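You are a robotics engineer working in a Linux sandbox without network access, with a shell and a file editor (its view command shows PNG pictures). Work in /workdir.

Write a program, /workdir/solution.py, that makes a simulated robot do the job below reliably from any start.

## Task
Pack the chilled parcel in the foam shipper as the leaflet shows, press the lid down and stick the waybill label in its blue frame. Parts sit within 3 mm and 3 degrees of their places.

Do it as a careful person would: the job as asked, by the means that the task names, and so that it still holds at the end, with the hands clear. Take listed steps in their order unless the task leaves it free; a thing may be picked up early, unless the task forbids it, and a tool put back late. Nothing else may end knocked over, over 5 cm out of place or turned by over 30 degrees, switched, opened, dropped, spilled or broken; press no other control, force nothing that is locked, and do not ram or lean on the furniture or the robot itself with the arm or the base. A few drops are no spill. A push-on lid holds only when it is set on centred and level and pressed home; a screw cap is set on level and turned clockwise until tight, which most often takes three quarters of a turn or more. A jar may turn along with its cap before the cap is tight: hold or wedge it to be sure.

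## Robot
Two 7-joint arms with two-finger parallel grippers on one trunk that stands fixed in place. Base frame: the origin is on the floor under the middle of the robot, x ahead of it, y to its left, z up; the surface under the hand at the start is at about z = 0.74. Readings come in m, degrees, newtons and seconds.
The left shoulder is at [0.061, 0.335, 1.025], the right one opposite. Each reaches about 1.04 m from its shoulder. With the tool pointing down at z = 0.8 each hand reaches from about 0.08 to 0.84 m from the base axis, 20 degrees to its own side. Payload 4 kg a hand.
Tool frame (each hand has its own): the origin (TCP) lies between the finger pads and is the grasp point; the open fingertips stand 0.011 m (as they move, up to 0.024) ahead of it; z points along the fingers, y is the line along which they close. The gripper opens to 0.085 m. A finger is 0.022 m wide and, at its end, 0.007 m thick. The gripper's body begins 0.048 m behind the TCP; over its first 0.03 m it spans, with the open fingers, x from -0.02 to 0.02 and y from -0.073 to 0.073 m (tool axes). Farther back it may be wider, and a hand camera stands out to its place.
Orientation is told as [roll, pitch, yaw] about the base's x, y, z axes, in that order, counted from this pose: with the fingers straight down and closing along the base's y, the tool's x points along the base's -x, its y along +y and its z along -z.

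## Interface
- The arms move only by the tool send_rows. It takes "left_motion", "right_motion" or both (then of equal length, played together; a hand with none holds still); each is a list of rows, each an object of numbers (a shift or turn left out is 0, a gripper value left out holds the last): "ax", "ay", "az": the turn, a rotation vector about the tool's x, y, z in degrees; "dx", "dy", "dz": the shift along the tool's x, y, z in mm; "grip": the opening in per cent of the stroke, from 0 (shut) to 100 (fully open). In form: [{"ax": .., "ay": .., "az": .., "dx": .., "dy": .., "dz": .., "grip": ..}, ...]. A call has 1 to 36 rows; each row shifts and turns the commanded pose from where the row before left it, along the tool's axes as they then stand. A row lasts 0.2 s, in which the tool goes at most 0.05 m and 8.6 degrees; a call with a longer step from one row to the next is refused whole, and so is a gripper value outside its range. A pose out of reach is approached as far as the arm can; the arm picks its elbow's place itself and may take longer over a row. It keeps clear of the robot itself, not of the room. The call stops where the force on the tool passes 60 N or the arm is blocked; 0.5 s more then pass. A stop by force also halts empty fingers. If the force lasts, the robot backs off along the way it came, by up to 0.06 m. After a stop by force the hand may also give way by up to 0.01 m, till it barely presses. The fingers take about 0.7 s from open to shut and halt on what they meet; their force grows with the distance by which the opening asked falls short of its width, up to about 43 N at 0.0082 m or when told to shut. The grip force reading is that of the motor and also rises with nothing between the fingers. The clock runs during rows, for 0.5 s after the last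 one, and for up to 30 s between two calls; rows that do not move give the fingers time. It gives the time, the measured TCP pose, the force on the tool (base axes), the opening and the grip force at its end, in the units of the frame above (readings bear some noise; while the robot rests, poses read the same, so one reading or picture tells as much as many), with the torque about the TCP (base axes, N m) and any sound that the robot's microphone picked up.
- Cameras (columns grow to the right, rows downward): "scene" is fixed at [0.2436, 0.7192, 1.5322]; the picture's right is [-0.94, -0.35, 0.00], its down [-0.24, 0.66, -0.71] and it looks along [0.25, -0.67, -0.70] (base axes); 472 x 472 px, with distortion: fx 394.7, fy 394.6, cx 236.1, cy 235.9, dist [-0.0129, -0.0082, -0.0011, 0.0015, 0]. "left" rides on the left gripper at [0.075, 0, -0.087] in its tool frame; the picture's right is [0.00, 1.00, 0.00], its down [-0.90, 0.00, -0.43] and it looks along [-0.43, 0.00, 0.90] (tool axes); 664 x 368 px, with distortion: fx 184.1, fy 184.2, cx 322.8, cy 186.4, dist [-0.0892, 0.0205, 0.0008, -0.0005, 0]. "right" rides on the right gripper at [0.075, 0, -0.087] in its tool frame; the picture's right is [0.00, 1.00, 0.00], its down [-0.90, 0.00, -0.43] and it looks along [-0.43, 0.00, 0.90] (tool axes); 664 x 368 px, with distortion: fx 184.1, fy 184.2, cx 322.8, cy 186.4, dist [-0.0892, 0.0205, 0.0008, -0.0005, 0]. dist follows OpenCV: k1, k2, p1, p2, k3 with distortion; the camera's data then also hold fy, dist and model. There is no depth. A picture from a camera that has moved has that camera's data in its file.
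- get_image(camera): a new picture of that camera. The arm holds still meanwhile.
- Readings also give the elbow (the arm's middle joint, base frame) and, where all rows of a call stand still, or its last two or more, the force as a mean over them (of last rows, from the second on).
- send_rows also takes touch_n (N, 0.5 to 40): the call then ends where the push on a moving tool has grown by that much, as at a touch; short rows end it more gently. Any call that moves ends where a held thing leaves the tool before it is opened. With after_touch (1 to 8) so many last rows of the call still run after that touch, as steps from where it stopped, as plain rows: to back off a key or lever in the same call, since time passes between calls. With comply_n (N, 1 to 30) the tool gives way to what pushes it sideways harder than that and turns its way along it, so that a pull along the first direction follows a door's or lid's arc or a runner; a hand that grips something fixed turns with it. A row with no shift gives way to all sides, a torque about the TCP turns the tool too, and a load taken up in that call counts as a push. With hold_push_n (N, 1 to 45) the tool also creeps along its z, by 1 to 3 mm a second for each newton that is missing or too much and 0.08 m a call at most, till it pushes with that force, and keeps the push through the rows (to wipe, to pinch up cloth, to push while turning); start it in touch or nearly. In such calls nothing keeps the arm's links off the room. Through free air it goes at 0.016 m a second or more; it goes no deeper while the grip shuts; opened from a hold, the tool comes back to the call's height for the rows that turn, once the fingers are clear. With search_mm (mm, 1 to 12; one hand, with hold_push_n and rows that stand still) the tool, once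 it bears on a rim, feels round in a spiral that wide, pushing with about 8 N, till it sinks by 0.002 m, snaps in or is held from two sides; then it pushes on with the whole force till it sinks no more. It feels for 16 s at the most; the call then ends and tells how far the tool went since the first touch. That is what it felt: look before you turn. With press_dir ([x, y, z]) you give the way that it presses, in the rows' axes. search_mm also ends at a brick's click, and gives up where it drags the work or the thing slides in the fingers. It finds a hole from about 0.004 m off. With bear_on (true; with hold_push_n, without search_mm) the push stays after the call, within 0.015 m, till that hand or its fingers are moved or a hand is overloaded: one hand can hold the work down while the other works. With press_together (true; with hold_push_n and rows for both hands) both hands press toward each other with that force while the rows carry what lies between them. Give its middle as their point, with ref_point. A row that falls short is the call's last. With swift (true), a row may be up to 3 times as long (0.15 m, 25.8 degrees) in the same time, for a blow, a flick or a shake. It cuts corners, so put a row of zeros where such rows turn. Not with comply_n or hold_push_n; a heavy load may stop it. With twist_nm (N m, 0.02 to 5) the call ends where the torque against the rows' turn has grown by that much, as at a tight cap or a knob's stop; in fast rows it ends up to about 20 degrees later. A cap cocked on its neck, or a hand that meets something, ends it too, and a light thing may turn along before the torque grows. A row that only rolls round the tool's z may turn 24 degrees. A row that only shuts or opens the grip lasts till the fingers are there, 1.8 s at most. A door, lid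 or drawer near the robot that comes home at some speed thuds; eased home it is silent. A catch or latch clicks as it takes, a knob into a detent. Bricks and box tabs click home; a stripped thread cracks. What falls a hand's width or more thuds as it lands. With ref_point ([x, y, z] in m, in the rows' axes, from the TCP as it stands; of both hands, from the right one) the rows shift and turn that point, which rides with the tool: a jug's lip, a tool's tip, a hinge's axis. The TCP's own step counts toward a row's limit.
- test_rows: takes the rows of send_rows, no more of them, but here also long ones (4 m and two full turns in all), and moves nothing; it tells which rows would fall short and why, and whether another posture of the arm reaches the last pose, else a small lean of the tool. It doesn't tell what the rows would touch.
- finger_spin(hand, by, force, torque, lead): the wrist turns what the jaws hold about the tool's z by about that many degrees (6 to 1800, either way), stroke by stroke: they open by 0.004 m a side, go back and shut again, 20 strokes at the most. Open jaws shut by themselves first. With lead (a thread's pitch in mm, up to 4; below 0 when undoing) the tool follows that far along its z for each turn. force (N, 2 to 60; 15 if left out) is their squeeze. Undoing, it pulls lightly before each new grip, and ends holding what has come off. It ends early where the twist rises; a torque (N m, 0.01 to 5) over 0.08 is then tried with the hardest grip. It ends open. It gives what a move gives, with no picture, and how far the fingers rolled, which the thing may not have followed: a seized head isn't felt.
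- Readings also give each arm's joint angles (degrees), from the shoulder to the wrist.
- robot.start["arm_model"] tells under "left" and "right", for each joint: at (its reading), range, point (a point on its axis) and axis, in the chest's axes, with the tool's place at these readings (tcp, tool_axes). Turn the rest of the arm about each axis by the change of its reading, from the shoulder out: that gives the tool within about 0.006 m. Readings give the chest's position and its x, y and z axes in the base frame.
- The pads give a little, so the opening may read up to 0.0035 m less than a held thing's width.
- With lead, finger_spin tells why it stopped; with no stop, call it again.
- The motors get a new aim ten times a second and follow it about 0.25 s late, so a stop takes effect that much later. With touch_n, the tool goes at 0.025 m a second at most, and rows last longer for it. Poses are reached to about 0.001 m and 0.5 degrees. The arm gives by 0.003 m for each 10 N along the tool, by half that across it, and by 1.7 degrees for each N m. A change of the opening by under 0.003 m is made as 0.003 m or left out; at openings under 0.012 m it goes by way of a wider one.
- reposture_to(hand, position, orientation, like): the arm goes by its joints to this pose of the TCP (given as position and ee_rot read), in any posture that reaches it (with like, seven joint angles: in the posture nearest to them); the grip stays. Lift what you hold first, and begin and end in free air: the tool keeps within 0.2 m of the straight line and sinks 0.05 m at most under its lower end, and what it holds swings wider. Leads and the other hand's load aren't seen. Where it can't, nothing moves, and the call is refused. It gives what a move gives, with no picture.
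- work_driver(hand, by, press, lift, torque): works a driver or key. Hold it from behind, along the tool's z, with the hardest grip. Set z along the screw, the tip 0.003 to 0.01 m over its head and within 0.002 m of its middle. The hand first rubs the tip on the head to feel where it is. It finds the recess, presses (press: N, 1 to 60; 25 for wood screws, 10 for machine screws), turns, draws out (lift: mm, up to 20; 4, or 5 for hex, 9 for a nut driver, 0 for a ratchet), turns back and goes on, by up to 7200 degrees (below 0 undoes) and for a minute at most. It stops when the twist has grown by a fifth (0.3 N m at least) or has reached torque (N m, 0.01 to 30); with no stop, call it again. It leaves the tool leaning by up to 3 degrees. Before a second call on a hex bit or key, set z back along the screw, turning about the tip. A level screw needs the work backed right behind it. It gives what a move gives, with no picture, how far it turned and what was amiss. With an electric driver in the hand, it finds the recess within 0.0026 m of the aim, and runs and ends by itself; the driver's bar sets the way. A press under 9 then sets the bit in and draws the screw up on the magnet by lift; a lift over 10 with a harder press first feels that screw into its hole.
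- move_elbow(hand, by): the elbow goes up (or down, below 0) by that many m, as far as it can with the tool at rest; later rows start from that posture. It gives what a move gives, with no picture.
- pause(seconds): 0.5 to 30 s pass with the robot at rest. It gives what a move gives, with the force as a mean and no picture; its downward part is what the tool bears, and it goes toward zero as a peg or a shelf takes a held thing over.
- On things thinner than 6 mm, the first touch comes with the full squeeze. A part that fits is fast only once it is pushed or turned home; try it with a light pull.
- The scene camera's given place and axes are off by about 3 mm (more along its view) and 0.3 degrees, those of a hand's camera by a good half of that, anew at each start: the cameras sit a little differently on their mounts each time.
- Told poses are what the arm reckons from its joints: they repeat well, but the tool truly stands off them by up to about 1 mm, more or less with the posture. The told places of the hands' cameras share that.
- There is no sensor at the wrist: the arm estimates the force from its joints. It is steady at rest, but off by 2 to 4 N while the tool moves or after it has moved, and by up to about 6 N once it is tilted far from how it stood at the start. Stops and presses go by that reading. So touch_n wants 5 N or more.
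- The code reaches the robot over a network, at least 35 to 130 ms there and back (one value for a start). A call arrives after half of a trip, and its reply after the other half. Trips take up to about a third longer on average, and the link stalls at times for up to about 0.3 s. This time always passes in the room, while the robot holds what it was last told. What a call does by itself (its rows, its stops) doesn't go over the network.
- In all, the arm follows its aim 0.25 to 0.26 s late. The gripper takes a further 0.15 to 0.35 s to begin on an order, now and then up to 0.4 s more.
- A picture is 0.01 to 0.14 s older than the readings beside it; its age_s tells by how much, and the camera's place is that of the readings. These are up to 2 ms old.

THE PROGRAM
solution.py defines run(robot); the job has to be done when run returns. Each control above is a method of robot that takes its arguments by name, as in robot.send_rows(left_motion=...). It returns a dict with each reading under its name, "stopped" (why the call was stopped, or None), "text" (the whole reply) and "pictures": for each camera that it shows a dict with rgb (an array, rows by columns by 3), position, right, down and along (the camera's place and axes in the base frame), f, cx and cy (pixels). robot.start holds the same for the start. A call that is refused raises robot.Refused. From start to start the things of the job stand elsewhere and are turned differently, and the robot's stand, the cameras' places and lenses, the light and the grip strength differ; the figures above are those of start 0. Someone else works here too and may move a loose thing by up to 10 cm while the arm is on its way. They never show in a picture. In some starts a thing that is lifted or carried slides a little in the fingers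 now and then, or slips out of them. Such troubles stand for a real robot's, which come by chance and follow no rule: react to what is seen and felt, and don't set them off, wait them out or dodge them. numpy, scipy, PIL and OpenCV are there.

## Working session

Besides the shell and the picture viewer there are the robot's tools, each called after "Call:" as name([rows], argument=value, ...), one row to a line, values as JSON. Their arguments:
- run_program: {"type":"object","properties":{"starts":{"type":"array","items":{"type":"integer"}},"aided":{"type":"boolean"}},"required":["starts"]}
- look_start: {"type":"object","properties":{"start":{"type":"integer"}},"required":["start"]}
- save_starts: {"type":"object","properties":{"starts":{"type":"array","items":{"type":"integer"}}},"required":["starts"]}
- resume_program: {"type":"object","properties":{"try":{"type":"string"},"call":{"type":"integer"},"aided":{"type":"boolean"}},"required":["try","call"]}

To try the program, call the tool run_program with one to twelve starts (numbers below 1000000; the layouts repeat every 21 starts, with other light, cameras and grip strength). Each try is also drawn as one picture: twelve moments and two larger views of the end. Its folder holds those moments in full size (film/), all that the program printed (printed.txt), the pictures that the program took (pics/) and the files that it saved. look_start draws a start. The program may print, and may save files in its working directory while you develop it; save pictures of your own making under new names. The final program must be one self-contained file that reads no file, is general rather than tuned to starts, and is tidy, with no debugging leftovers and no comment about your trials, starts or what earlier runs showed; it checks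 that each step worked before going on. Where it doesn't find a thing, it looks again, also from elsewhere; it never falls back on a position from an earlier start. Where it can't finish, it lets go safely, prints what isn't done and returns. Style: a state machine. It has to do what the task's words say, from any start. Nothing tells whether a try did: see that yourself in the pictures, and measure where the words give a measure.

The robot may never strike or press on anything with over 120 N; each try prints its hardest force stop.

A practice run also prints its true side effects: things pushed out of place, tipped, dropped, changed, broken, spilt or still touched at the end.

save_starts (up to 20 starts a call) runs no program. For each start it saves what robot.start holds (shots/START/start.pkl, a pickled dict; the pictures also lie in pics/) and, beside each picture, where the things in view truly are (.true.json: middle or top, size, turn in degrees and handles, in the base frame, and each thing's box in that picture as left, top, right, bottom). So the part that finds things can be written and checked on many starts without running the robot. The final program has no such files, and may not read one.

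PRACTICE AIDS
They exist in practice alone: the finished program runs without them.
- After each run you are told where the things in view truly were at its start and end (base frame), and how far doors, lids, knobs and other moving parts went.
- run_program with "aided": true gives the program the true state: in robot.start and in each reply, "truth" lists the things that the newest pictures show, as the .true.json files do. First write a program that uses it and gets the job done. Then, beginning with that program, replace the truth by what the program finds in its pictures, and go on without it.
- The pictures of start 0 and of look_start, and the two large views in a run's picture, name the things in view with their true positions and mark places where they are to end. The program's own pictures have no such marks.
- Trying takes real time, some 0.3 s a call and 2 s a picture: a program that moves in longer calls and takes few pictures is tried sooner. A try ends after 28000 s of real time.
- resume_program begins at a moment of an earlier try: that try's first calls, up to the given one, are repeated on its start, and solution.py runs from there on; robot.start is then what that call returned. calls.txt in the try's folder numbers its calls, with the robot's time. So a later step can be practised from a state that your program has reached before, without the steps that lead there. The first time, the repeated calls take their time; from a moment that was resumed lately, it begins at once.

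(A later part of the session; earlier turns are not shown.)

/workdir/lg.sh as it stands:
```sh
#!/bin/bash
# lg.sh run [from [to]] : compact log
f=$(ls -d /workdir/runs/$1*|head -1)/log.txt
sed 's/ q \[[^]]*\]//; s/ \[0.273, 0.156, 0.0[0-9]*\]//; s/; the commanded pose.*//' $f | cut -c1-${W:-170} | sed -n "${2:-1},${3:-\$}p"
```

Call:
resume_program(try="009_start3", call=257, aided=true)

```text
start 3: the program ran to its end; ended at 568 s after 81 calls; force stops 0; side effects: none; picture: runs/021_start3/film.png
truly, at the start (base frame, m): foam shipper middle [0.484, 0.077, 0.771], turned 4.0 degrees; long divider middle [0.763, 0.03, 0.767], turned -90.0 degrees; short divider middle [0.725, 0.03, 0.767], turned -90.0 degrees; short divider middle [0.687, 0.03, 0.767], turned -90.0 degrees; chilli sauce bottle middle [0.618, -0.098, 0.779], turned -72.0 degrees; honey bottle middle [0.698, -0.354, 0.779], turned -131.0 degrees; chilli sauce bottle middle [0.566, -0.194, 0.779], turned -36.0 degrees; chilli sauce bottle middle [0.453, -0.356, 0.779], turned 163.0 degrees; honey bottle middle [0.716, -0.128, 0.779], turned 111.0 degrees; chilli sauce bottle middle [0.425, -0.178, 0.779], turned 45.0 degrees; ice brick middle [0.335, 0.349, 0.774], turned 142.0 degrees; ice brick middle [0.623, 0.437, 0.774], turned -33.0 degrees; ice brick middle [0.378, 0.236, 0.774], turned 121.0 degrees; ice brick middle [0.857, 0.391, 0.774], turned -126.0 degrees; foam lid middle [0.588, 0.27, 0.777], turned -2.0 degrees; waybill label middle [0.718, -0.24, 0.815], turned -90.0 degrees
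truly, at the end (base frame, m): foam shipper middle [0.486, 0.076, 0.771], turned 4.0 degrees; foam lid middle [0.486, 0.076, 0.831], turned 4.0 degrees; waybill label middle [0.718, -0.24, 0.815], turned -90.0 degrees; platen roller middle [0.495, -0.52, 0.755], turned -90.0 degrees; print head middle [0.555, -0.5, 0.765], turned -90.0 degrees; leaflet middle [0.886, 0.094, 0.873], turned -88.0 degrees; roll cover middle [0.66, -0.495, 0.785], turned -90.0 degrees; label feeder middle [0.736, -0.24, 0.777], turned -90.0 degrees; printer body middle [0.605, -0.723, 0.775], turned -90.0 degrees
```

```bash
cd /workdir && W=260 ./lg.sh 021 14 | sed 's/| true-bel.*//; s/truth foam//' | grep -v " pic \| n[1-7] .*F [^a-z]*w [0-9. ]*$"
```

```text
      shipper [0.484, 0.077, 0.771] yaw 4.0 tilt 0 [0.74, 0.803]
      lid [0.48, 0.077, 0.871] yaw 4.0 tilt 1 [0.832, 0.911]
     fit[seat] share 0.99 n271 shift [-1.2, 0.5, -1.1] turn 0.3
      shipper [0.484, 0.077, 0.771] yaw 4.0 tilt 0 [0.74, 0.803]
      lid [0.483, 0.077, 0.831] yaw 4.0 tilt 0 [0.794, 0.868]
pulled
      shipper [0.484, 0.077, 0.771] yaw 4.0 tilt 0 [0.74, 0.803]
      lid [0.483, 0.077, 0.835] yaw 4.0 tilt 2 [0.794, 0.877]
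  #285 t493.6 send_ l n17 [0.4815, 0.0762, 0.8673] F [1.6, 0.4, 11.4] w 0.0 25.2 
pressed 10
      shipper [0.484, 0.077, 0.771] yaw 4.0 tilt 0 [0.74, 0.803]
      lid [0.483, 0.077, 0.831] yaw 4.0 tilt 0 [0.794, 0.868]
pulled
      shipper [0.484, 0.077, 0.771] yaw 4.0 tilt 0 [0.74, 0.803]
      lid [0.484, 0.077, 0.833] yaw 4.0 tilt 1 [0.794, 0.872]
  #299 t514.1 send_ l n17 [0.4817, 0.0762, 0.8628] F [-1.7, 2.0, 20.9] w 0.0 25.1 
pressed 20
      shipper [0.484, 0.077, 0.767] yaw 4.0 tilt 0 [0.736, 0.799]
      lid [0.484, 0.077, 0.827] yaw 4.0 tilt 0 [0.79, 0.864]
pulled
      shipper [0.484, 0.077, 0.771] yaw 4.0 tilt 0 [0.74, 0.803]
      lid [0.484, 0.077, 0.834] yaw 4.0 tilt 1 [0.794, 0.875]
  #313 t534.5 send_ l n17 [0.483, 0.0753, 0.8619] F [-3.4, 1.0, 32.0] w 0.0 25.0 
pressed 32
      shipper [0.485, 0.076, 0.766] yaw 4.0 tilt 0 [0.734, 0.797]
      lid [0.485, 0.076, 0.827] yaw 4.0 tilt 0 [0.79, 0.864]
pulled
      shipper [0.485, 0.077, 0.771] yaw 4.0 tilt 0 [0.74, 0.803]
      lid [0.484, 0.077, 0.834] yaw 4.0 tilt 1 [0.794, 0.874]
  #327 t555.0 send_ l n17 [0.4835, 0.0752, 0.8615] F [-6.1, 3.9, 44.6] w 0.0 24.6 
pressed 45
      shipper [0.486, 0.076, 0.766] yaw 4.0 tilt 0 [0.735, 0.798]
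      lid [0.486, 0.076, 0.827] yaw 4.0 tilt 0 [0.79, 0.864]
pulled
      shipper [0.486, 0.076, 0.771] yaw 4.0 tilt 0 [0.74, 0.803]
      lid [0.486, 0.076, 0.834] yaw 4.0 tilt 1 [0.794, 0.875]
== end t567.7
```

```bash
cd /workdir && wc -l src/*.py dev/*.py && cat mk.sh lg.sh && cat src/p00_head.py src/p05_const.py src/p10_geom.py
```

```text
    11 src/p00_head.py
    12 src/p05_const.py
    87 src/p10_geom.py
    73 src/p20_kin.py
    40 src/p25_hand.py
   101 src/p30_view.py
   197 src/p35_fit.py
   116 src/p40_kinds.py
    63 src/p45_room.py
   159 src/p50_arm.py
   127 src/p60_plan.py
   277 src/p70_job.py
    15 dev/crop.py
    63 dev/d_arm.py
   116 dev/d_log.py
     2 dev/d_model.py
    25 dev/e1.py
    61 dev/e2.py
    15 dev/e3.py
    24 dev/e4.py
    25 dev/e5.py
    16 dev/lidscale.py
    48 dev/meas1.py
    55 dev/off.py
    14 dev/show.py
    24 dev/t1.py
    22 dev/t2.py
    37 dev/t3.py
    17 dev/t4.py
    33 dev/t5.py
     9 dev/t6.py
    14 dev/x1.py
    14 dev/x10.py
    19 dev/x2.py
    13 dev/x3.py
    33 dev/x4.py
    33 dev/x5.py
    16 dev/x6.py
    19 dev/x7.py
    22 dev/x8.py
    22 dev/x9.py
    44 dev/xlib.py
    26 dev/xlib2.py
  2159 total
#!/bin/bash
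# development build: mk.sh [extra files]
cd /workdir; cat src/p*.py dev/d_log.py "$@" > solution.py; python3 -m py_compile solution.py
#!/bin/bash
# lg.sh run [from [to]] : compact log
f=$(ls -d /workdir/runs/$1*|head -1)/log.txt
sed 's/ q \[[^]]*\]//; s/ \[0.273, 0.156, 0.0[0-9]*\]//; s/; the commanded pose.*//' $f | cut -c1-${W:-170} | sed -n "${2:-1},${3:-\$}p"
"""Pack the chilled parcel: dividers, bottles, ice bricks, lid and waybill label."""
import functools
import itertools

import cv2
import numpy as np
from scipy import ndimage
from scipy.spatial.transform import Rotation

UP = np.array([0.0, 0.0, 1.0])
HANDS = ("left", "right")
# Sizes in metres. A thing's origin is the middle of its underside, its x its long level axis.
TABLE = 0.740
SHIPPER_HALF = (0.1365, 0.078)          # outside of the shipper and of the lid
CAVITY_HALF = (0.119, 0.0605)
CROSS_WALL = 0.093                      # the walls between the bottles' bay and the brick pockets
FLOOR, WALL_TOP, LEDGE, LIP = 0.015, 0.042, 0.054, 0.063
LID_TOP, HANDLE_TOP = 0.0555, 0.074
HANDLE_AT, HANDLE_HALF = 0.101, (0.011, 0.035)
FRAME_HALF, FRAME_LINE = (0.0745, 0.0555), 0.004
LABEL_HALF, LABEL_LEVEL = (0.065, 0.046), 0.0755
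RACK_HALF, RACK_TOP, RACK_SLOTS = (0.099, 0.058), 0.005, (-0.026, 0.012, 0.050)
FULL_OPENING = 0.085


# ---------------------------------------------------------------- geometry

def unit(v):
    v = np.asarray(v, float)
    return v / np.linalg.norm(v, axis=-1, keepdims=True)


def turn(axis, degrees):
    """Rotation matrix of a turn about an axis."""
    return Rotation.from_rotvec(unit(axis) * degrees, degrees=True).as_matrix()


def turn_vector(R):
    """Rotation vector of a matrix, in degrees."""
    return Rotation.from_matrix(R).as_rotvec(degrees=True)


def heading(degrees):
    return np.array([np.cos(np.radians(degrees)), np.sin(np.radians(degrees)), 0.0])


def bearing(v):
    return float(np.degrees(np.arctan2(v[1], v[0])))


def wrap(degrees, period=360.0):
    return (degrees + period / 2) % period - period / 2


class Pose:
    """A rigid frame: its origin p and its axes, the columns of R."""

    def __init__(self, p=(0, 0, 0), R=None):
        self.p = np.array(p, float)
        self.R = np.eye(3) if R is None else np.array(R, float)

    @staticmethod
    def flat(x, y, z, yaw):
        return Pose((x, y, z), turn(UP, yaw))

    def __matmul__(self, other):
        return Pose(self.p + self.R @ other.p, self.R @ other.R)

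    def inv(self):
        return Pose(-self.R.T @ self.p, self.R.T)

    def at(self, points):
        """Own coordinates to outer ones."""
        return np.asarray(points, float) @ self.R.T + self.p

    def local(self, points):
        """Outer coordinates to own ones."""
        return (np.asarray(points, float) - self.p) @ self.R

    def moved(self, shift):
        return Pose(self.p + shift, self.R)

    def raised(self, height):
        return self.moved(UP * height)

    def at_height(self, z):
        return self.raised(z - self.p[2])

    def nudged(self, step):
        """Shifted by step[:3] and turned by step[3:] (radians) about its origin, in outer axes."""
        return Pose(self.p + step[:3], Rotation.from_rotvec(step[3:6]).as_matrix() @ self.R)

    def angle_to(self, other):
        return float(np.linalg.norm(turn_vector(self.R.T @ other.R)))

    @property
    def yaw(self):
        return bearing(self.R[:, 0])

    @property
    def tilt(self):
        return float(np.degrees(np.arccos(np.clip(self.R[2, 2], -1, 1))))


def hand_axes(camera_side, pitch=0.0, lean=0.0):
    """Tool axes: fingers down with the camera toward the bearing camera_side, then swung toward the
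    camera's side by pitch (about the closing line) and toward the tool's y by lean."""
    x = heading(camera_side)
    R = np.column_stack([x, np.cross(-UP, x), -UP])
    return R @ turn((0, 1, 0), pitch) @ turn((-1, 0, 0), lean)
```

```bash
cd /workdir && cat src/p70_job.py
```

```text
# ---------------------------------------------------------------- the job

STOCK = {SHIPPER: 1, LID: 1, LABEL: 1, CHILLI: 4, HONEY: 2, BRICK: 4}
BENCH = (0.22, 0.96, -0.68, 0.60)
DIVIDERS = (LONG_DIVIDER, SHORT_DIVIDER)


def around(point, radius):
    return point[0] - radius, point[0] + radius, point[1] - radius, point[1] + radius


def apart(a, b):
    return float(np.hypot(*(a.p - b.p)[:2]))


def racked(rack, views):
    """Fits of the dividers that stand in a rack at this pose."""
    fits = [(kind, Fit(kind.shape, rack @ Pose((0, slot, RACK_TOP)), views, reaches=(4, 2, 2)))
            for kind, slot in zip((LONG_DIVIDER, SHORT_DIVIDER, SHORT_DIVIDER), RACK_SLOTS)]
    return [(kind, fit) for kind, fit in fits if fit.good(0.3)]


class Job:
    """A state machine: each state is a method that does one step, checks it and gives the next state."""

    def __init__(self, robot):
        self.link, self.room = Link(robot), Room()
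        self.arms = [Arm(self.link, hand) for hand in HANDS]
        self.plan = None
        self.setbacks = 0

    def run(self, state=None):
        state = state or self.survey
        while state:
            try:
                state = state()
            except Setback as setback:
                print(f"{state.__name__}: {setback}")
                self.setbacks += 1
                state = self.recover

    def use(self, arm):
        """Puts the other arm out of the way."""
        self.arms.sort(key=lambda other: other is not arm)
        idle = self.arms[1]
        if not idle.is_at(idle.rest, 0.01, 5):
            idle.travel(idle.rest, self.room, opening=FULL_OPENING)

    # ---- finding things

    def survey(self):
        views = {arm: [arm.view(self.link.readings["pictures"][arm.hand])] for arm in self.arms}
        for arm in sorted(self.arms, key=lambda arm: -abs(arm.pose.p[1])):
            self.use(arm)
            out = arm.kinematics.outward
            for x, y, side in ((0.56, 0.42, -90), (0.56, 0.18, -90), (0.58, 0.04, 0)):
                arm.travel(Pose((x, out * y, 1.03), hand_axes(out * side)), self.room)
                views[arm].append(arm.look())
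            arm.gain = TABLE_COLOUR / np.median(np.vstack([view.table_colours() for view in views[arm]]), 0)
            for view in views[arm]:
                view.rgb *= arm.gain.astype(np.float32)
            self.calibrate(arm, views[arm])
        self.take_stock(sum(views.values(), []))
        return self.choose

    def find_shipper(self, views, area):
        lids = LID.find(views, area)
        fits = [fit for fit in SHIPPER.find(views, area, 2)
                if not any(apart(fit.pose, lid.pose) < 0.05 and lid.good(0.5) for lid in lids)]
        return fits[0] if fits else None

    def calibrate(self, arm, views):
        shipper = self.find_shipper(views, BENCH)
        if not shipper:
            raise Setback("the shipper isn't in sight")
        for side, height in ((-60, 0.92), (10, 0.90), (100, 0.88)):
            axes = hand_axes(-arm.kinematics.outward * side)
            arm.travel(arm.within_reach(Pose(shipper.pose.p - 0.025 * axes[:, 0], axes).at_height(height)), self.room)
            views.append(arm.look())
        arm.mount, share = calibrate(views, [(SHIPPER.shape, shipper.pose)], arm.mount)
        for view in views:
            view.camera = view.told @ arm.mount
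        if share < 0.6:
            raise Setback("the shipper's pictures don't agree")

    def take_stock(self, views):
        room = self.room
        racks = [fit.pose if fit.pose.R[0, 1] < 0 else fit.pose @ Pose.flat(0, 0, 0, 180)
                 for fit in RACK.find(views, BENCH, 3)]
        rack = max(racks, key=lambda pose: sum(fit.share for _, fit in racked(pose, views)))
        room.things = [Thing(RACK, rack), Thing(SHIPPER, self.find_shipper(views, BENCH).pose)]
        room.things += [Thing(kind, fit.pose) for kind, fit in racked(rack, views)]
        area = (*BENCH[:2], rack.p[1] - 0.52, rack.p[1] + 0.58)
        for kind, count in STOCK.items():
            if kind is not SHIPPER:
                room.things += [Thing(kind, fit.pose) for fit in kind.find(views, area, count)]
        for label in room.all(LABEL):
            room.dispenser = label.pose = label.pose if label.pose.R[0, 0] > 0 else label.pose @ Pose.flat(0, 0, 0, 180)

    def locate(self, thing, view):
        """Notes where this view shows the thing and its like nearby. Tells whether it shows the thing."""
        kind, room = thing.kind, self.room
        if kind in DIVIDERS:
            fit = Fit(kind.shape, thing.pose, [view], reaches=(6, 3, 2))
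            if fit.good():
                room.move(thing, fit.pose)
            return fit.good()
        loose = [other for other in room.all(kind) if not other.place]
        fits = [fit for fit in kind.find([view], around(thing.pose.p, 0.14), len(loose) + 1, [thing.pose])
                if fit.good() and apart(fit.pose, room.one(SHIPPER).pose) > 0.08]
        for other, fit in sorted(((o, f) for o in loose for f in fits), key=lambda pair: apart(pair[0].pose, pair[1].pose)):
            if other in loose and fit in fits and apart(other.pose, fit.pose) < 0.14:
                room.move(other, fit.pose)
                loose.remove(other)
                fits.remove(fit)
        return thing not in loose

    def sight_shipper(self, view):
        """Notes where this view shows the shipper. Tells whether it is about where it was."""
        shipper = self.room.one(SHIPPER)
        fit = Fit(SHIPPER.shape, shipper.pose, [view], reaches=(7, 4, 2, 2))
        if fit.good():
            self.room.move(shipper, fit.pose)
        return fit.good()

    # ---- packing

    def choose(self):
        room, shipper = self.room, self.room.one(SHIPPER)
        place = next((p for p in PACKING if not any(thing.place is p for thing in room.things)), None)
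        if not place:
            return self.press_lid
        loose = sorted((t for t in room.all(place.kind) if not t.place), key=lambda t: apart(t.pose, shipper.pose))
        for thing in loose:
            self.plan = best_plan(room, self.arms, thing, GRASPS[thing.kind], shipper.pose @ place.pose, place)
            if self.plan:
                return self.approach
        for thing in loose:
            self.plan = staging_plan(room, self.arms, thing, shipper.pose @ place.pose)
            if self.plan:
                return self.approach
        raise Setback(f"no {place.kind.name} can be taken")

    def approach(self):
        plan, arm = self.plan, self.plan.arm
        self.use(arm)
        planned = plan.thing.pose
        arm.travel(arm.within_reach(plan.pick().raised(plan.grasp.depth + 0.018)), self.room, opening=plan.grasp.opening)
        if not self.locate(plan.thing, arm.look()):
            raise Setback(f"the {plan.thing.kind.name} isn't where it was")
        if apart(planned, plan.thing.pose) > 0.008 or planned.angle_to(plan.thing.pose) > 8:
            return self.choose
        return self.take

    def take(self):
        plan, arm = self.plan, self.plan.arm
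        pick, depth = plan.pick(), plan.grasp.depth
        arm.line(pick.raised(depth + 0.005))
        if not arm.line(pick, 0.005, touch_n=10):
            raise Setback("the fingers met something")
        arm.settle(pick)
        arm.grip(0)
        if not -0.005 < arm.width - plan.grasp.width < 0.003:
            raise Setback("the fingers missed")
        if not plan.grasp.tipped.tilt:
            plan.note_hold(arm.pose)
        arm.line(arm.aim.moved((plan.thing.pose @ plan.grasp.tipped).R[:, 2] * 0.02), 0.007)
        return self.carry

    def carry(self):
        plan, arm, room = self.plan, self.plan.arm, self.room
        above = plan.put(room).raised(room.highest(plan.thing) + 0.014 - plan.target(room).p[2])
        if plan.thing.kind is LID:
            above = above.moved(-0.05 * above.R[:, 0]).raised(0.02)
        arm.travel(arm.within_reach(above), room, plan)
        view = arm.look()
        self.check_hold(view)
        if plan.place.packed and not self.sight_shipper(view):
            return self.seek_shipper
        return self.insert

    def check_hold(self, view):
        plan, tool = self.plan, self.plan.arm.pose
        x, y, z = tool.R.T
        free = freedoms(("shift", x, 0.006), ("shift", y, 0.001), ("shift", z, 0.01), ("turn", y, 5))
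        fit = Fit(plan.thing.kind.shape, tool @ plan.in_hand, [view], free, reaches=(8, 4, 2, 2))
        view.hide((tool @ plan.in_hand).at(plan.thing.kind.corners))

    def seek_shipper(self):
        arm, room = self.arms[0], self.room
        shipper, load = room.one(SHIPPER), self.plan if self.holding() else None
        for back in (0.0, 0.06, -0.06):
            spot = Pose(shipper.pose.p - (0.03 + back) * arm.aim.R[:, 0], arm.aim.R).at_height(1.0)
            arm.travel(arm.within_reach(spot), room, load)
            view = arm.look()
            if load:
                view.hide((arm.pose @ load.in_hand).at(load.thing.kind.corners))
            fit = self.find_shipper([view], around(shipper.pose.p, 0.15))
            if fit and fit.good():
                room.move(shipper, fit.pose)
                return self.carry if load else self.choose
        raise Setback("the shipper isn't in sight")

    def holding(self):
        arm = self.plan and self.plan.arm
        return bool(arm) and arm.opening == 0 and arm.width > self.plan.grasp.width * 0.6

    def insert(self):
        plan, arm, room = self.plan, self.plan.arm, self.room
        put, bias = plan.put(room), room.one(SHIPPER).pose.R @ plan.place.bias
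        rim = TABLE + LIP - plan.target(room).p[2] if plan.place.packed else 0.0
        entry = put.moved(bias).raised(rim + 0.005)
        if apart(arm.aim, entry) > 0.004:
            arm.line(entry.at_height(arm.aim.p[2]))
        if not arm.line(entry, 0.005, touch_n=8):
            raise Setback("it met something above the shipper")
        put = put.moved(arm.settle(entry).p - entry.p)
        corners = [arm.aim]
        if rim > 0.03:
            corners += [put.moved(bias).raised(rim - 0.006), put.raised(rim - 0.012), put.raised(0.006)]
        path = [pose for a, b in zip(corners, corners[1:]) for pose in between(a, b, 0.004)]
        arm.follow(path + between(corners[-1], put.raised(-0.008), 0.002), touch_n=8)
        if arm.pose.p[2] > put.p[2] + 0.02:
            raise Setback("it doesn't go in")
        plan.thing.pose = plan.target(room)
        plan.thing.place = plan.place if plan.place.packed else None
        arm.grip(plan.grasp.release)
        return self.inspect

    def inspect(self):
        plan, arm, room = self.plan, self.plan.arm, self.room
        clear = arm.aim.raised(plan.grasp.depth + 0.008)
        arm.follow(between(arm.aim, clear, 0.012) + between(clear, arm.within_reach(clear.at_height(room.highest() + 0.06)), 0.03))
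        arm.grip(FULL_OPENING)
        view = arm.look()
        if plan.thing.kind is not LID:
            self.sight_shipper(view)
        free = freedoms(("shift", (1, 0, 0), 0.002), ("shift", (0, 1, 0), 0.002), ("shift", UP, 0.01), ("turn", UP, 3))
        fit = Fit(plan.thing.kind.shape, plan.thing.pose, [view], free, reaches=(6, 3, 2))
        return self.choose

    def press_lid(self):
        arm, room, lid = self.arms[0], self.room, self.room.one(LID)
        top = lid.pose.at([0, 0, LID_TOP + tip_ahead(0)])
        press = Pose(top, hand_axes(lid.pose.yaw + 90 + 180 * round(wrap(bearing(arm.aim.R[:, 0]) - lid.pose.yaw - 90) / 180)))
        arm.travel(press.raised(0.035), room, opening=0)
        arm.line(press.raised(-0.01), 0.003, touch_n=6)
        arm.follow([arm.aim] * 14, hold_push_n=40)
        arm.line(arm.pose.raised(0.02))
        arm.line(press.raised(-0.01), 0.002, touch_n=6)
        arm.line(press.raised(0.07), opening=FULL_OPENING)
        view = arm.look()
        free = freedoms(("shift", (1, 0, 0), 0.005), ("shift", (0, 1, 0), 0.005), ("shift", UP, 0.01), ("turn", UP, 3))
        fit = Fit(LID.shape, lid.pose, [view], free, reaches=(6, 3, 2))
        return self.take_label

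    def take_label(self):
        return None

    def recover(self):
        if self.setbacks > 4:
            return None
        arm = self.arms[0]
        if self.holding():
            arm.line(arm.aim.raised(0.05))
            return self.carry
        arm.grip(self.plan.grasp.opening)
        arm.line(arm.within_reach(arm.aim.at_height(0.95)), opening=FULL_OPENING)
        view = arm.look()
        self.link.robot.get_image(camera="scene")
        return self.choose if self.locate(self.plan.thing, view) else None


def run(robot):
    Job(robot).run()
```

```bash
cd /workdir && cat src/p20_kin.py src/p25_hand.py src/p30_view.py src/p35_fit.py
```

```text
# ---------------------------------------------------------------- arm kinematics

def spin_z(a):
    c, s, o = np.cos(a), np.sin(a), np.zeros_like(a)
    return np.stack([c, -s, o, s, c, o, o, o, o + 1], -1).reshape(a.shape + (3, 3))


def spin_y(a):
    c, s, o = np.cos(a), np.sin(a), np.zeros_like(a)
    return np.stack([c, o, s, o, o + 1, o, -s, o, c], -1).reshape(a.shape + (3, 3))


class Kinematics:
    """A shoulder-elbow-wrist model of one arm, taken from the arm model that the robot tells."""

    SWIVELS = np.radians(np.arange(-80.0, 81.0, 8.0))

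    def __init__(self, model, chest):
        self.model, self.chest = model, chest
        self.limits = np.array(model["range"], float)
        tool, points, axes = self.forward(np.zeros(7))
        self.shoulder = np.array([points[0][0], points[0][1], points[1][2]])
        self.upper = points[3][2] - points[1][2]
        self.fore = points[5][2] - points[3][2]
        self.hand = tool.p[2] - points[5][2]
        self.signs = np.sign(axes[:, 1] + axes[:, 2])
        self.flange = tool.R
        self.outward = np.sign(self.shoulder[1])

    def forward(self, q):
        """The tool's pose, and each joint's point and axis, at these joint angles."""
        m, link, points, axes = self.model, self.chest, [], []
        for point, axis, zero, angle in zip(m["point"], m["axis"], m["at"], q):
            points.append(link.at(point))
            axes.append(link.R @ unit(axis))
            R = turn(axis, angle - zero)
            link = link @ Pose(np.array(point) - R @ point, R)
        return link @ Pose(m["tcp"], np.array(m["tool_axes"]).T), np.array(points), np.array(axes)

    def stretch(self, pose):
        """Distance from the shoulder to the wrist."""
        return float(np.linalg.norm(pose.p - self.hand * pose.R[:, 2] - self.shoulder))

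    def posture(self, pose, longest=0.722):
        """The easiest joint angles for a pose and their cost, or (None, inf) if it is out of reach."""
        wrist = pose.p - self.hand * pose.R[:, 2] - self.shoulder
        d = np.linalg.norm(wrist)
        if not 0.275 < d < longest:
            return None, np.inf
        n = wrist / d
        top = unit(UP - n * n[2])
        side = np.cross(top, n) * self.outward
        along = (d * d + self.upper ** 2 - self.fore ** 2) / (2 * d)
        swivel = self.SWIVELS[:, None]
        elbow = n * along + np.sqrt(self.upper ** 2 - along ** 2) * (top * np.cos(swivel) + side * np.sin(swivel))
        a1, a2 = np.arctan2(elbow[:, 1], elbow[:, 0]), np.arccos(elbow[:, 2] / self.upper)
        R = spin_z(a1) @ spin_y(a2)
        fore = np.einsum("nji,nj->ni", R, (wrist - elbow) / self.fore)
        a3, a4 = np.arctan2(fore[:, 1], fore[:, 0]), np.arccos(np.clip(fore[:, 2], -1, 1))
        W = (R @ spin_z(a3) @ spin_y(a4)).transpose(0, 2, 1) @ pose.R @ self.flange.T
        a5, a6 = np.arctan2(W[:, 1, 2], W[:, 0, 2]), np.arccos(np.clip(W[:, 2, 2], -1, 1))
        a7 = np.arctan2(W[:, 2, 1], -W[:, 2, 0])
        both = [(a1, a2, a3, a4, a5, a6, a7), (a1, a2, a3, a4, a5 + np.pi, -a6, a7 + np.pi)]
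        q = wrap(np.degrees(np.vstack([np.stack(a, 1) for a in both]))) * self.signs
        room = np.minimum(q - self.limits[:, 0], self.limits[:, 1] - q)
        cost = (np.tile((np.degrees(self.SWIVELS) - 12) / 40, 2) ** 2 + (q[:, 4] / 100) ** 4 + (q[:, 6] / 140) ** 4
                + (np.clip(20 - np.abs(q[:, 5]), 0, None) / 20) ** 2
                + (np.clip(20 - room, 0, None) ** 2).sum(1) / 150 + (max(d - 0.68, 0) / 0.03) ** 2)
        cost[room.min(1) < 5] = np.inf
        best = int(np.argmin(cost))
        return (q[best], float(cost[best])) if np.isfinite(cost[best]) else (None, np.inf)


# ---------------------------------------------------------------- the hand's shape

def box_corners(x, y, z):
    return np.array([(a, b, c) for a in x for b in y for c in z], float)


def circle(radius, z, count=28):
    return np.array([radius * heading(360 * (k + 0.5) / count) + z * UP for k in range(count)])


def tip_ahead(opening):
    """How far the fingertips stand ahead of the TCP: they swing forward as they shut."""
    return np.sqrt(0.05715 ** 2 - (opening / 2 - 0.005) ** 2) - 0.0325


def finger_sections(opening):
    """Cross sections of one finger from its tip back to the palm, each as four corners in tool axes."""
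    y, tip = opening / 2, tip_ahead(opening)
    rows = [(tip, y, y + 0.007, 0.011), (tip - 0.019, y, y + 0.010, 0.011), (tip - 0.036, y, y + 0.016, 0.014),
            (tip - 0.050, 0.6 * y, y + 0.030, 0.020), (-0.062, 0.0, 0.054 + 0.45 * y, 0.020),
            (-0.085, 0.0, 0.054 + 0.45 * y, 0.020)]
    return [box_corners((-x, x), (inner, outer), (z,)) for z, inner, outer, x in rows]


@functools.lru_cache(maxsize=None)
def hand_points(opening):
    """Points over the fingers, palm, wrist and camera in tool axes, for checking the room around them."""
    s = finger_sections(opening)
    finger = np.vstack([a + (b - a) * t for a, b in zip(s, s[1:]) for t in (0, 0.33, 0.67)] + s[-1:])
    finger = np.vstack([finger, finger * [0, 1, 1]])
    return np.vstack([finger, finger * [1, -1, 1]]
                     + [circle(r, -z, 12) for z, r in ((0.085, 0.038), (0.12, 0.044), (0.17, 0.047),
                                                       (0.22, 0.047), (0.27, 0.047), (0.32, 0.05))]
                     + [box_corners((0.058,), (-0.02, 0.02), (-0.092,)),
                        box_corners((0.092,), (-0.02, 0.02), (-0.076,)),
                        box_corners((0.106,), (-0.02, 0.02), (-0.105,)),
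                        box_corners((0.085,), (-0.046, 0, 0.046), (-0.150, -0.185)),
                        box_corners((-0.062,), (-0.025, 0.025), (-0.090, -0.135))])


# ---------------------------------------------------------------- pictures

def ramp(value, low, high):
    return np.clip((value - low) / (high - low), 0, 1)


def excess(a, b):
    return (a - b) / (a + b + 8)


# Picture planes in which edges are looked for, and masks that tell how much a pixel is of a colour.
PLANES = {
    "light": lambda r, g, b: 0.45 * r + 0.4 * g + 0.15 * b,
    "red": lambda r, g, b: r - g,
    "yellow": lambda r, g, b: g - b,
    "blue": lambda r, g, b: b - r,
    "brown": lambda r, g, b: r - b,
    "is white": lambda r, g, b: ramp(np.minimum(r, b), 105, 140),
    "is paper": lambda r, g, b: ramp(cv2.dilate(np.minimum(r, b), np.ones((2, 2))), 125, 175),
    "is red": lambda r, g, b: ramp(excess(r, g), 0.2, 0.3),
    "is yellow": lambda r, g, b: ramp(excess(np.minimum(r, g), b), 0.3, 0.42),
    "is blue": lambda r, g, b: ramp(excess(b, r), 0.21, 0.3),
    "is ink": lambda r, g, b: ramp(b - r - cv2.medianBlur(b - r, 5), 2, 14),
    "is brown": lambda r, g, b: (ramp(excess(r, b), 0.06, 0.14) * ramp(excess(r, g), 0.03, 0.07)
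                                 * ramp(excess(r, g), 0.32, 0.24) * ramp(excess(g, b), 0.48, 0.38)),
}
TABLE_COLOUR = np.array([91.0, 108.0, 120.0])


class View:
    """One picture with its camera. `mount` corrects the camera's told place, in the camera's own axes;
    `gain` evens out its colours; `clear` marks the pixels that show the room."""

    def __init__(self, picture, mount=None, gain=1.0):
        self.rgb = (np.asarray(picture["rgb"]) * gain).astype(np.float32)
        axes = np.column_stack([picture["right"], picture["down"], picture["along"]])
        self.told = Pose(picture["position"], Rotation.from_matrix(axes).as_matrix())
        self.camera = self.told @ (mount or Pose())
        self.focal = np.array([picture["f"], picture.get("fy", picture["f"])])
        self.centre = np.array([picture["cx"], picture["cy"]])
        self.dist = np.asarray(picture.get("dist", np.zeros(5)), float)
        self.clear = np.zeros(self.rgb.shape[:2], np.float32)
        self.clear[2:-2, 2:-2] = 1
        self.planes = {}

    def pixels(self, q):
        """Pixels of points in the camera's axes; those behind it land far outside the picture."""
        ahead = q[..., 2] > 0.01
        xy = np.clip(q[..., :2] / np.where(ahead, q[..., 2], 1.0)[..., None], -5, 5)
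        x, y = xy[..., 0], xy[..., 1]
        k1, k2, p1, p2, k3 = self.dist
        r = x * x + y * y
        g = 1 + r * (k1 + r * (k2 + r * k3))
        bent = np.stack([x * g + 2 * p1 * x * y + p2 * (r + 2 * x * x),
                         y * g + 2 * p2 * x * y + p1 * (r + 2 * y * y)], -1)
        return np.where((ahead & (r < 6))[..., None], bent * self.focal + self.centre, -1000.0)

    def project(self, points):
        return self.pixels(self.camera.local(points))

    def hide(self, points, margin=3):
        """Marks the picture of the convex body round these points as not clear."""
        share = np.linspace(0, 1, 4)[:, None, None, None]
        uv = self.project((points[:, None] * share + points[None] * (1 - share)).reshape(-1, 3))
        uv = uv[uv[:, 0] > -999]
        if len(uv) > 2:
            hull = cv2.convexHull(np.round(uv).astype(np.int32))
            cv2.fillConvexPoly(self.clear, hull, 0)
            cv2.polylines(self.clear, [hull], True, 0, 2 * margin)

    def hide_fingers(self, tool, opening):
        sections = finger_sections(opening)
        for a, b in zip(sections, sections[1:]):
            for side in (1, -1):
                self.hide(tool.at(np.vstack([a, b]) * [1, side, 1]))
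        self.hide(tool.at(box_corners((-0.02, 0.02), (-0.02, 0.02), (-0.085, -0.050))))

    def plane(self, name):
        if name not in self.planes:
            self.planes[name] = np.ascontiguousarray(PLANES[name](*cv2.split(self.rgb)), np.float32)
        return self.planes[name]

    @staticmethod
    def sample(image, uv):
        uv = np.asarray(uv, np.float32)
        if uv.ndim == 3:
            return cv2.remap(image, uv, None, cv2.INTER_LINEAR)
        return cv2.remap(image, uv[None], None, cv2.INTER_LINEAR)[0]

    def sees(self, points):
        return self.sample(self.clear, self.project(points)) > 0.99

    def table_colours(self):
        """The colours of the pixels that look like the bare table."""
        x, y = np.meshgrid(np.arange(0.28, 0.8, 0.012), np.arange(-0.5, 0.45, 0.012))
        points = np.column_stack([x.ravel(), y.ravel(), np.full(x.size, TABLE)])
        colours = self.sample(self.rgb, self.project(points))[self.sees(points)]
        blueness = excess(colours[:, 2], colours[:, 0])
        return colours[(blueness > 0.03) & (blueness < 0.26) & (colours[:, 1] > 1.05 * colours[:, 0])]


# ---------------------------------------------------------------- fitting shapes to pictures

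class Edges:
    """Points on a thing's edges, in its own axes, each with the edge's direction and the side on which
    the picture plane is brighter."""

    def __init__(self, plane, points, along, bright, least=3.0):
        self.plane, self.points, self.along, self.bright, self.least = plane, points, along, bright, least

    def only(self, keep):
        return Edges(self.plane, self.points[keep], self.along[keep], self.bright[keep], self.least)


def rectangle(plane, half, z, bright_inside=True, pitch=0.006, trim=0.004):
    """The edges of a level rectangle."""
    points, along, inward = [], [], []
    for axis in (0, 1):
        run = np.linspace(trim - half[axis], half[axis] - trim, max(3, int(2 * half[axis] / pitch)))
        t, n = np.eye(3)[axis], np.eye(3)[1 - axis]
        for sign in (-1, 1):
            points.append(run[:, None] * t + sign * half[1 - axis] * n + z * UP)
            along.append(np.tile(t, (len(run), 1)))
            inward.append(np.tile(-sign * n, (len(run), 1)))
    return Edges(plane, np.vstack(points), np.vstack(along), np.vstack(inward) * (1 if bright_inside else -1))


def silhouette(plane, pieces, eye, pitch=0.003):
    """The outline, seen from `eye`, of convex pieces that are brighter than what lies behind them."""
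    ahead = unit(np.vstack(pieces).mean(0) - eye)
    across = np.linalg.svd(ahead[None])[2][1:]

    def flat(points):
        return (100 * (points - eye) @ across.T / np.maximum((points - eye) @ ahead, 1e-3)[:, None]).astype(np.float32)

    rings = [piece[cv2.convexHull(flat(piece), returnPoints=False)[:, 0]] for piece in pieces]
    points, along, bright = [], [], []
    for ring, piece in zip(rings, pieces):
        others = [flat(other) for other in rings if other is not ring]
        for a, b in zip(ring, np.roll(ring, -1, 0)):
            count = max(1, round(np.linalg.norm(b - a) / pitch))
            run = a + (b - a) * ((np.arange(count) + 0.5) / count)[:, None]
            for point, (u, v) in zip(run, flat(run).tolist()):
                if all(cv2.pointPolygonTest(other, (u, v), True) < -0.3 for other in others):
                    points.append(point)
                    along.append(b - a)
                    bright.append(piece.mean(0) - point)
    points, along, bright = (np.reshape(v, (-1, 3)) for v in (points, along, bright))
    return Edges(plane, points, unit(along), unit(bright), least=6.0)


class Trace:
    """Where a picture shows a thing's edges: each point's step, looked for within `reach` pixels across it."""

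    def __init__(self, view, edges, pose, reach):
        self.view, self.looked = view, 0
        self.points, self.uv, self.normal = np.zeros((0, 3)), np.zeros((0, 2)), np.zeros((0, 2))
        if len(edges.points):
            edges = edges.only(view.sees(pose.at(edges.points)))
        if len(edges.points):
            self.measure(edges, pose, reach)

    def measure(self, edges, pose, reach):
        view, world = self.view, pose.at(edges.points)
        uv = view.project(world)
        along = unit(view.project(world + 1e-4 * edges.along @ pose.R.T) - uv + 1e-9)
        normal = along[:, ::-1] * [1, -1]
        side = ((view.project(world + 1e-4 * edges.bright @ pose.R.T) - uv) * normal).sum(1)
        normal *= np.where(side < 0, -1, 1)[:, None]
        steps = np.arange(-reach - 1.5, reach + 1.51, 0.5)
        line = uv[:, None] + steps[:, None] * normal[:, None]
        profile = sum(view.sample(view.plane(edges.plane), line + k * along[:, None]) for k in (-0.7, 0, 0.7)) / 3
        slope = (profile[:, 4:] + profile[:, 3:-1] - profile[:, 1:-3] - profile[:, :-4]) / 3
        clear = view.sample(view.clear, line[:, 3:-3]) > 0.99
        steps, rows = steps[3:-3], np.arange(len(uv))
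        peaks = slope[:, 1:-1] * (clear & (slope[:, 1:-1] >= slope[:, :-2]) & (slope[:, 1:-1] > slope[:, 2:]))
        best = np.argmax(peaks * np.exp(-0.5 * (steps / reach) ** 2), 1)
        before, at, after = (slope[rows, best + k] for k in range(3))
        offset = steps[best] + 0.25 * np.clip((after - before) / np.maximum(2 * at - before - after, 1e-6), -1, 1)
        found = peaks[rows, best] > edges.least
        self.looked = len(uv)
        self.points, self.uv, self.normal = edges.points[found], (uv + offset[:, None] * normal)[found], normal[found]

    def misses(self, pose, camera=None):
        seen = self.view.pixels((camera or self.view.camera).local(pose.at(self.points)))
        return ((seen - self.uv) * self.normal).sum(1)


def traces(shape, pose, views, reach):
    found = [Trace(view, edges, pose, reach) for view in views for edges in shape(pose.local(view.camera.p))]
    return [t for t in found if t.looked]


def solve(misses, start, scale, rounds=3):
    """Robust least squares. `misses(x)` is in pixels; x counts in expected spreads, which hold it near 0."""
    x = np.array(start, float)
    for _ in range(rounds):
        r = misses(x)
        J = np.column_stack([(misses(x + 1e-3 * e) - r) / 1e-3 for e in np.eye(len(x))])
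        w = 1 / (1 + (r / scale) ** 2) ** 2
        x -= np.linalg.solve(J.T @ (J * w[:, None]) + np.eye(len(x)), J.T @ (w * r) + x)
    return x


def freedoms(*ways):
    """The ways in which a fit may move a thing: ("shift", direction, metres) or ("turn", axis, degrees)."""
    return np.array([np.r_[unit(v) * size, 0, 0, 0] if way == "shift" else np.r_[0, 0, 0, unit(v) * np.radians(size)]
                     for way, v, size in ways])


ON_LEVEL = freedoms(("shift", (1, 0, 0), 0.01), ("shift", (0, 1, 0), 0.01), ("turn", UP, 8))


class Fit:
    """A shape fitted to pictures: its pose, how many edge points could be seen and the share that agree."""

    def __init__(self, shape, guess, views, free=ON_LEVEL, reaches=(5, 3, 2)):
        x, self.pose, found = np.zeros(len(free)), guess, []
        for reach in reaches:
            found = traces(shape, self.pose, views, reach)
            if not found:
                break
            x = solve(lambda x: np.concatenate([t.misses(guess.nudged(x @ free)) for t in found]), x, reach / 2.5)
            self.pose = guess.nudged(x @ free)
        self.seen = sum(t.looked for t in found)
        self.share = sum(int((np.abs(t.misses(self.pose)) < 1.0).sum()) for t in found) / max(self.seen, 1)

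    def good(self, share=0.55, seen=20):
        return self.share >= share and self.seen >= seen


def calibrate(views, things, mount):
    """Finds a hand camera's mount error from pictures of level things, given as (shape, pose) pairs."""
    spread = np.array([0.002, 0.002, 0.002, 0.004, 0.004, 0.004])
    x = np.r_[np.r_[mount.p, np.radians(turn_vector(mount.R))] / spread, np.zeros(3 * len(things))]

    def unpack(x):
        return (Pose().nudged(x[:6] * spread),
                [pose.nudged(step @ ON_LEVEL) for (_, pose), step in zip(things, x[6:].reshape(-1, 3))])

    def misses(x):
        mount, poses = unpack(x)
        return np.concatenate([np.zeros(0)] + [t.misses(pose, t.view.told @ mount)
                                               for pose, group in zip(poses, found) for t in group])

    for reach in (6, 4, 2, 2):
        mount, poses = unpack(x)
        for view in views:
            view.camera = view.told @ mount
        found = [traces(shape, pose, views, reach) for (shape, _), pose in zip(things, poses)]
        x = solve(misses, x, reach / 3)
    return unpack(x)[0], (np.abs(misses(x)) < 0.7).sum() / max(sum(t.looked for group in found for t in group), 1)


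class Layer:
    """A level cut through a thing, for the search: a rounded rectangle with a band that shows the mask's
    colour and a band that doesn't. Bands count from the outline outward."""

    def __init__(self, mask, z, half, radius=0.0, shows=(-1, -0.001), lacks=(0.003, 0.010), centre=0.0):
        self.mask, self.z, self.half, self.radius = mask, z, np.array(half), radius
        self.shows, self.lacks, self.centre = shows, lacks, centre

    def kernel(self, yaw, cell):
        n = int((np.hypot(*self.half) + abs(self.centre) + 0.014) / cell)
        fine = (np.arange(-3 * n - 1, 3 * n + 2) * cell / 3).astype(np.float32)
        c, s = np.float32(heading(yaw)[:2])
        a = np.abs(fine[:, None] * c + fine * s - np.float32(self.centre)) - np.float32(self.half[0] - self.radius)
        b = np.abs(fine * c - fine[:, None] * s) - np.float32(self.half[1] - self.radius)
        d = np.hypot(np.maximum(a, 0), np.maximum(b, 0)) + np.minimum(np.maximum(a, b), 0) - self.radius
        shows, lacks = ((d > low) & (d < high) for low, high in (self.shows, self.lacks))
        kernel = (shows / shows.sum() - lacks / lacks.sum()).astype(np.float32)
        return 9 * cv2.resize(kernel, (2 * n + 1, 2 * n + 1), interpolation=cv2.INTER_AREA)


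def search(layers, yaws, views, area, base, cell, count):
    """The likeliest places of a thing that stands on the level `base` within the area (x0, x1, y0, y1)."""
    rim = max(np.hypot(*layer.half) for layer in layers)
    xs, ys = np.arange(area[0] - rim, area[1] + rim, cell), np.arange(area[2] - rim, area[3] + rim, cell)
    grid = np.stack(np.meshgrid(xs, ys, [0.0], indexing="ij"), -1)[:, :, 0]
    maps = []
    for layer in layers:
        points = grid + UP * (base + layer.z)
        total, weight = np.zeros(grid.shape[:2], np.float32), np.full(grid.shape[:2], 0.01, np.float32)
        for view in views:
            uv, rays = view.project(points), view.camera.p - points
            w = view.sample(view.clear, uv) * rays[..., 2] / np.linalg.norm(rays, axis=-1) ** 2
            total += w * view.sample(view.plane(layer.mask), uv)
            weight += w
        maps.append(total / weight)
    scores = np.array([sum(cv2.filter2D(level, -1, layer.kernel(yaw, cell), borderType=cv2.BORDER_CONSTANT)
                           for layer, level in zip(layers, maps)) for yaw in yaws]) / len(layers)
    best, which = scores.max(0), scores.argmax(0)
    inside = (grid[..., 0] >= area[0]) & (grid[..., 0] <= area[1]) & (grid[..., 1] >= area[2]) & (grid[..., 1] <= area[3])
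    peaks = np.argwhere((best == ndimage.maximum_filter(best, int(0.03 / cell))) & (best > 0.15) & inside)
    peaks = sorted(peaks.tolist(), key=lambda ij: -best[ij[0], ij[1]])[:count]
    return [(Pose.flat(xs[i], ys[j], base, yaws[which[i, j]]), float(best[i, j])) for i, j in peaks]
```

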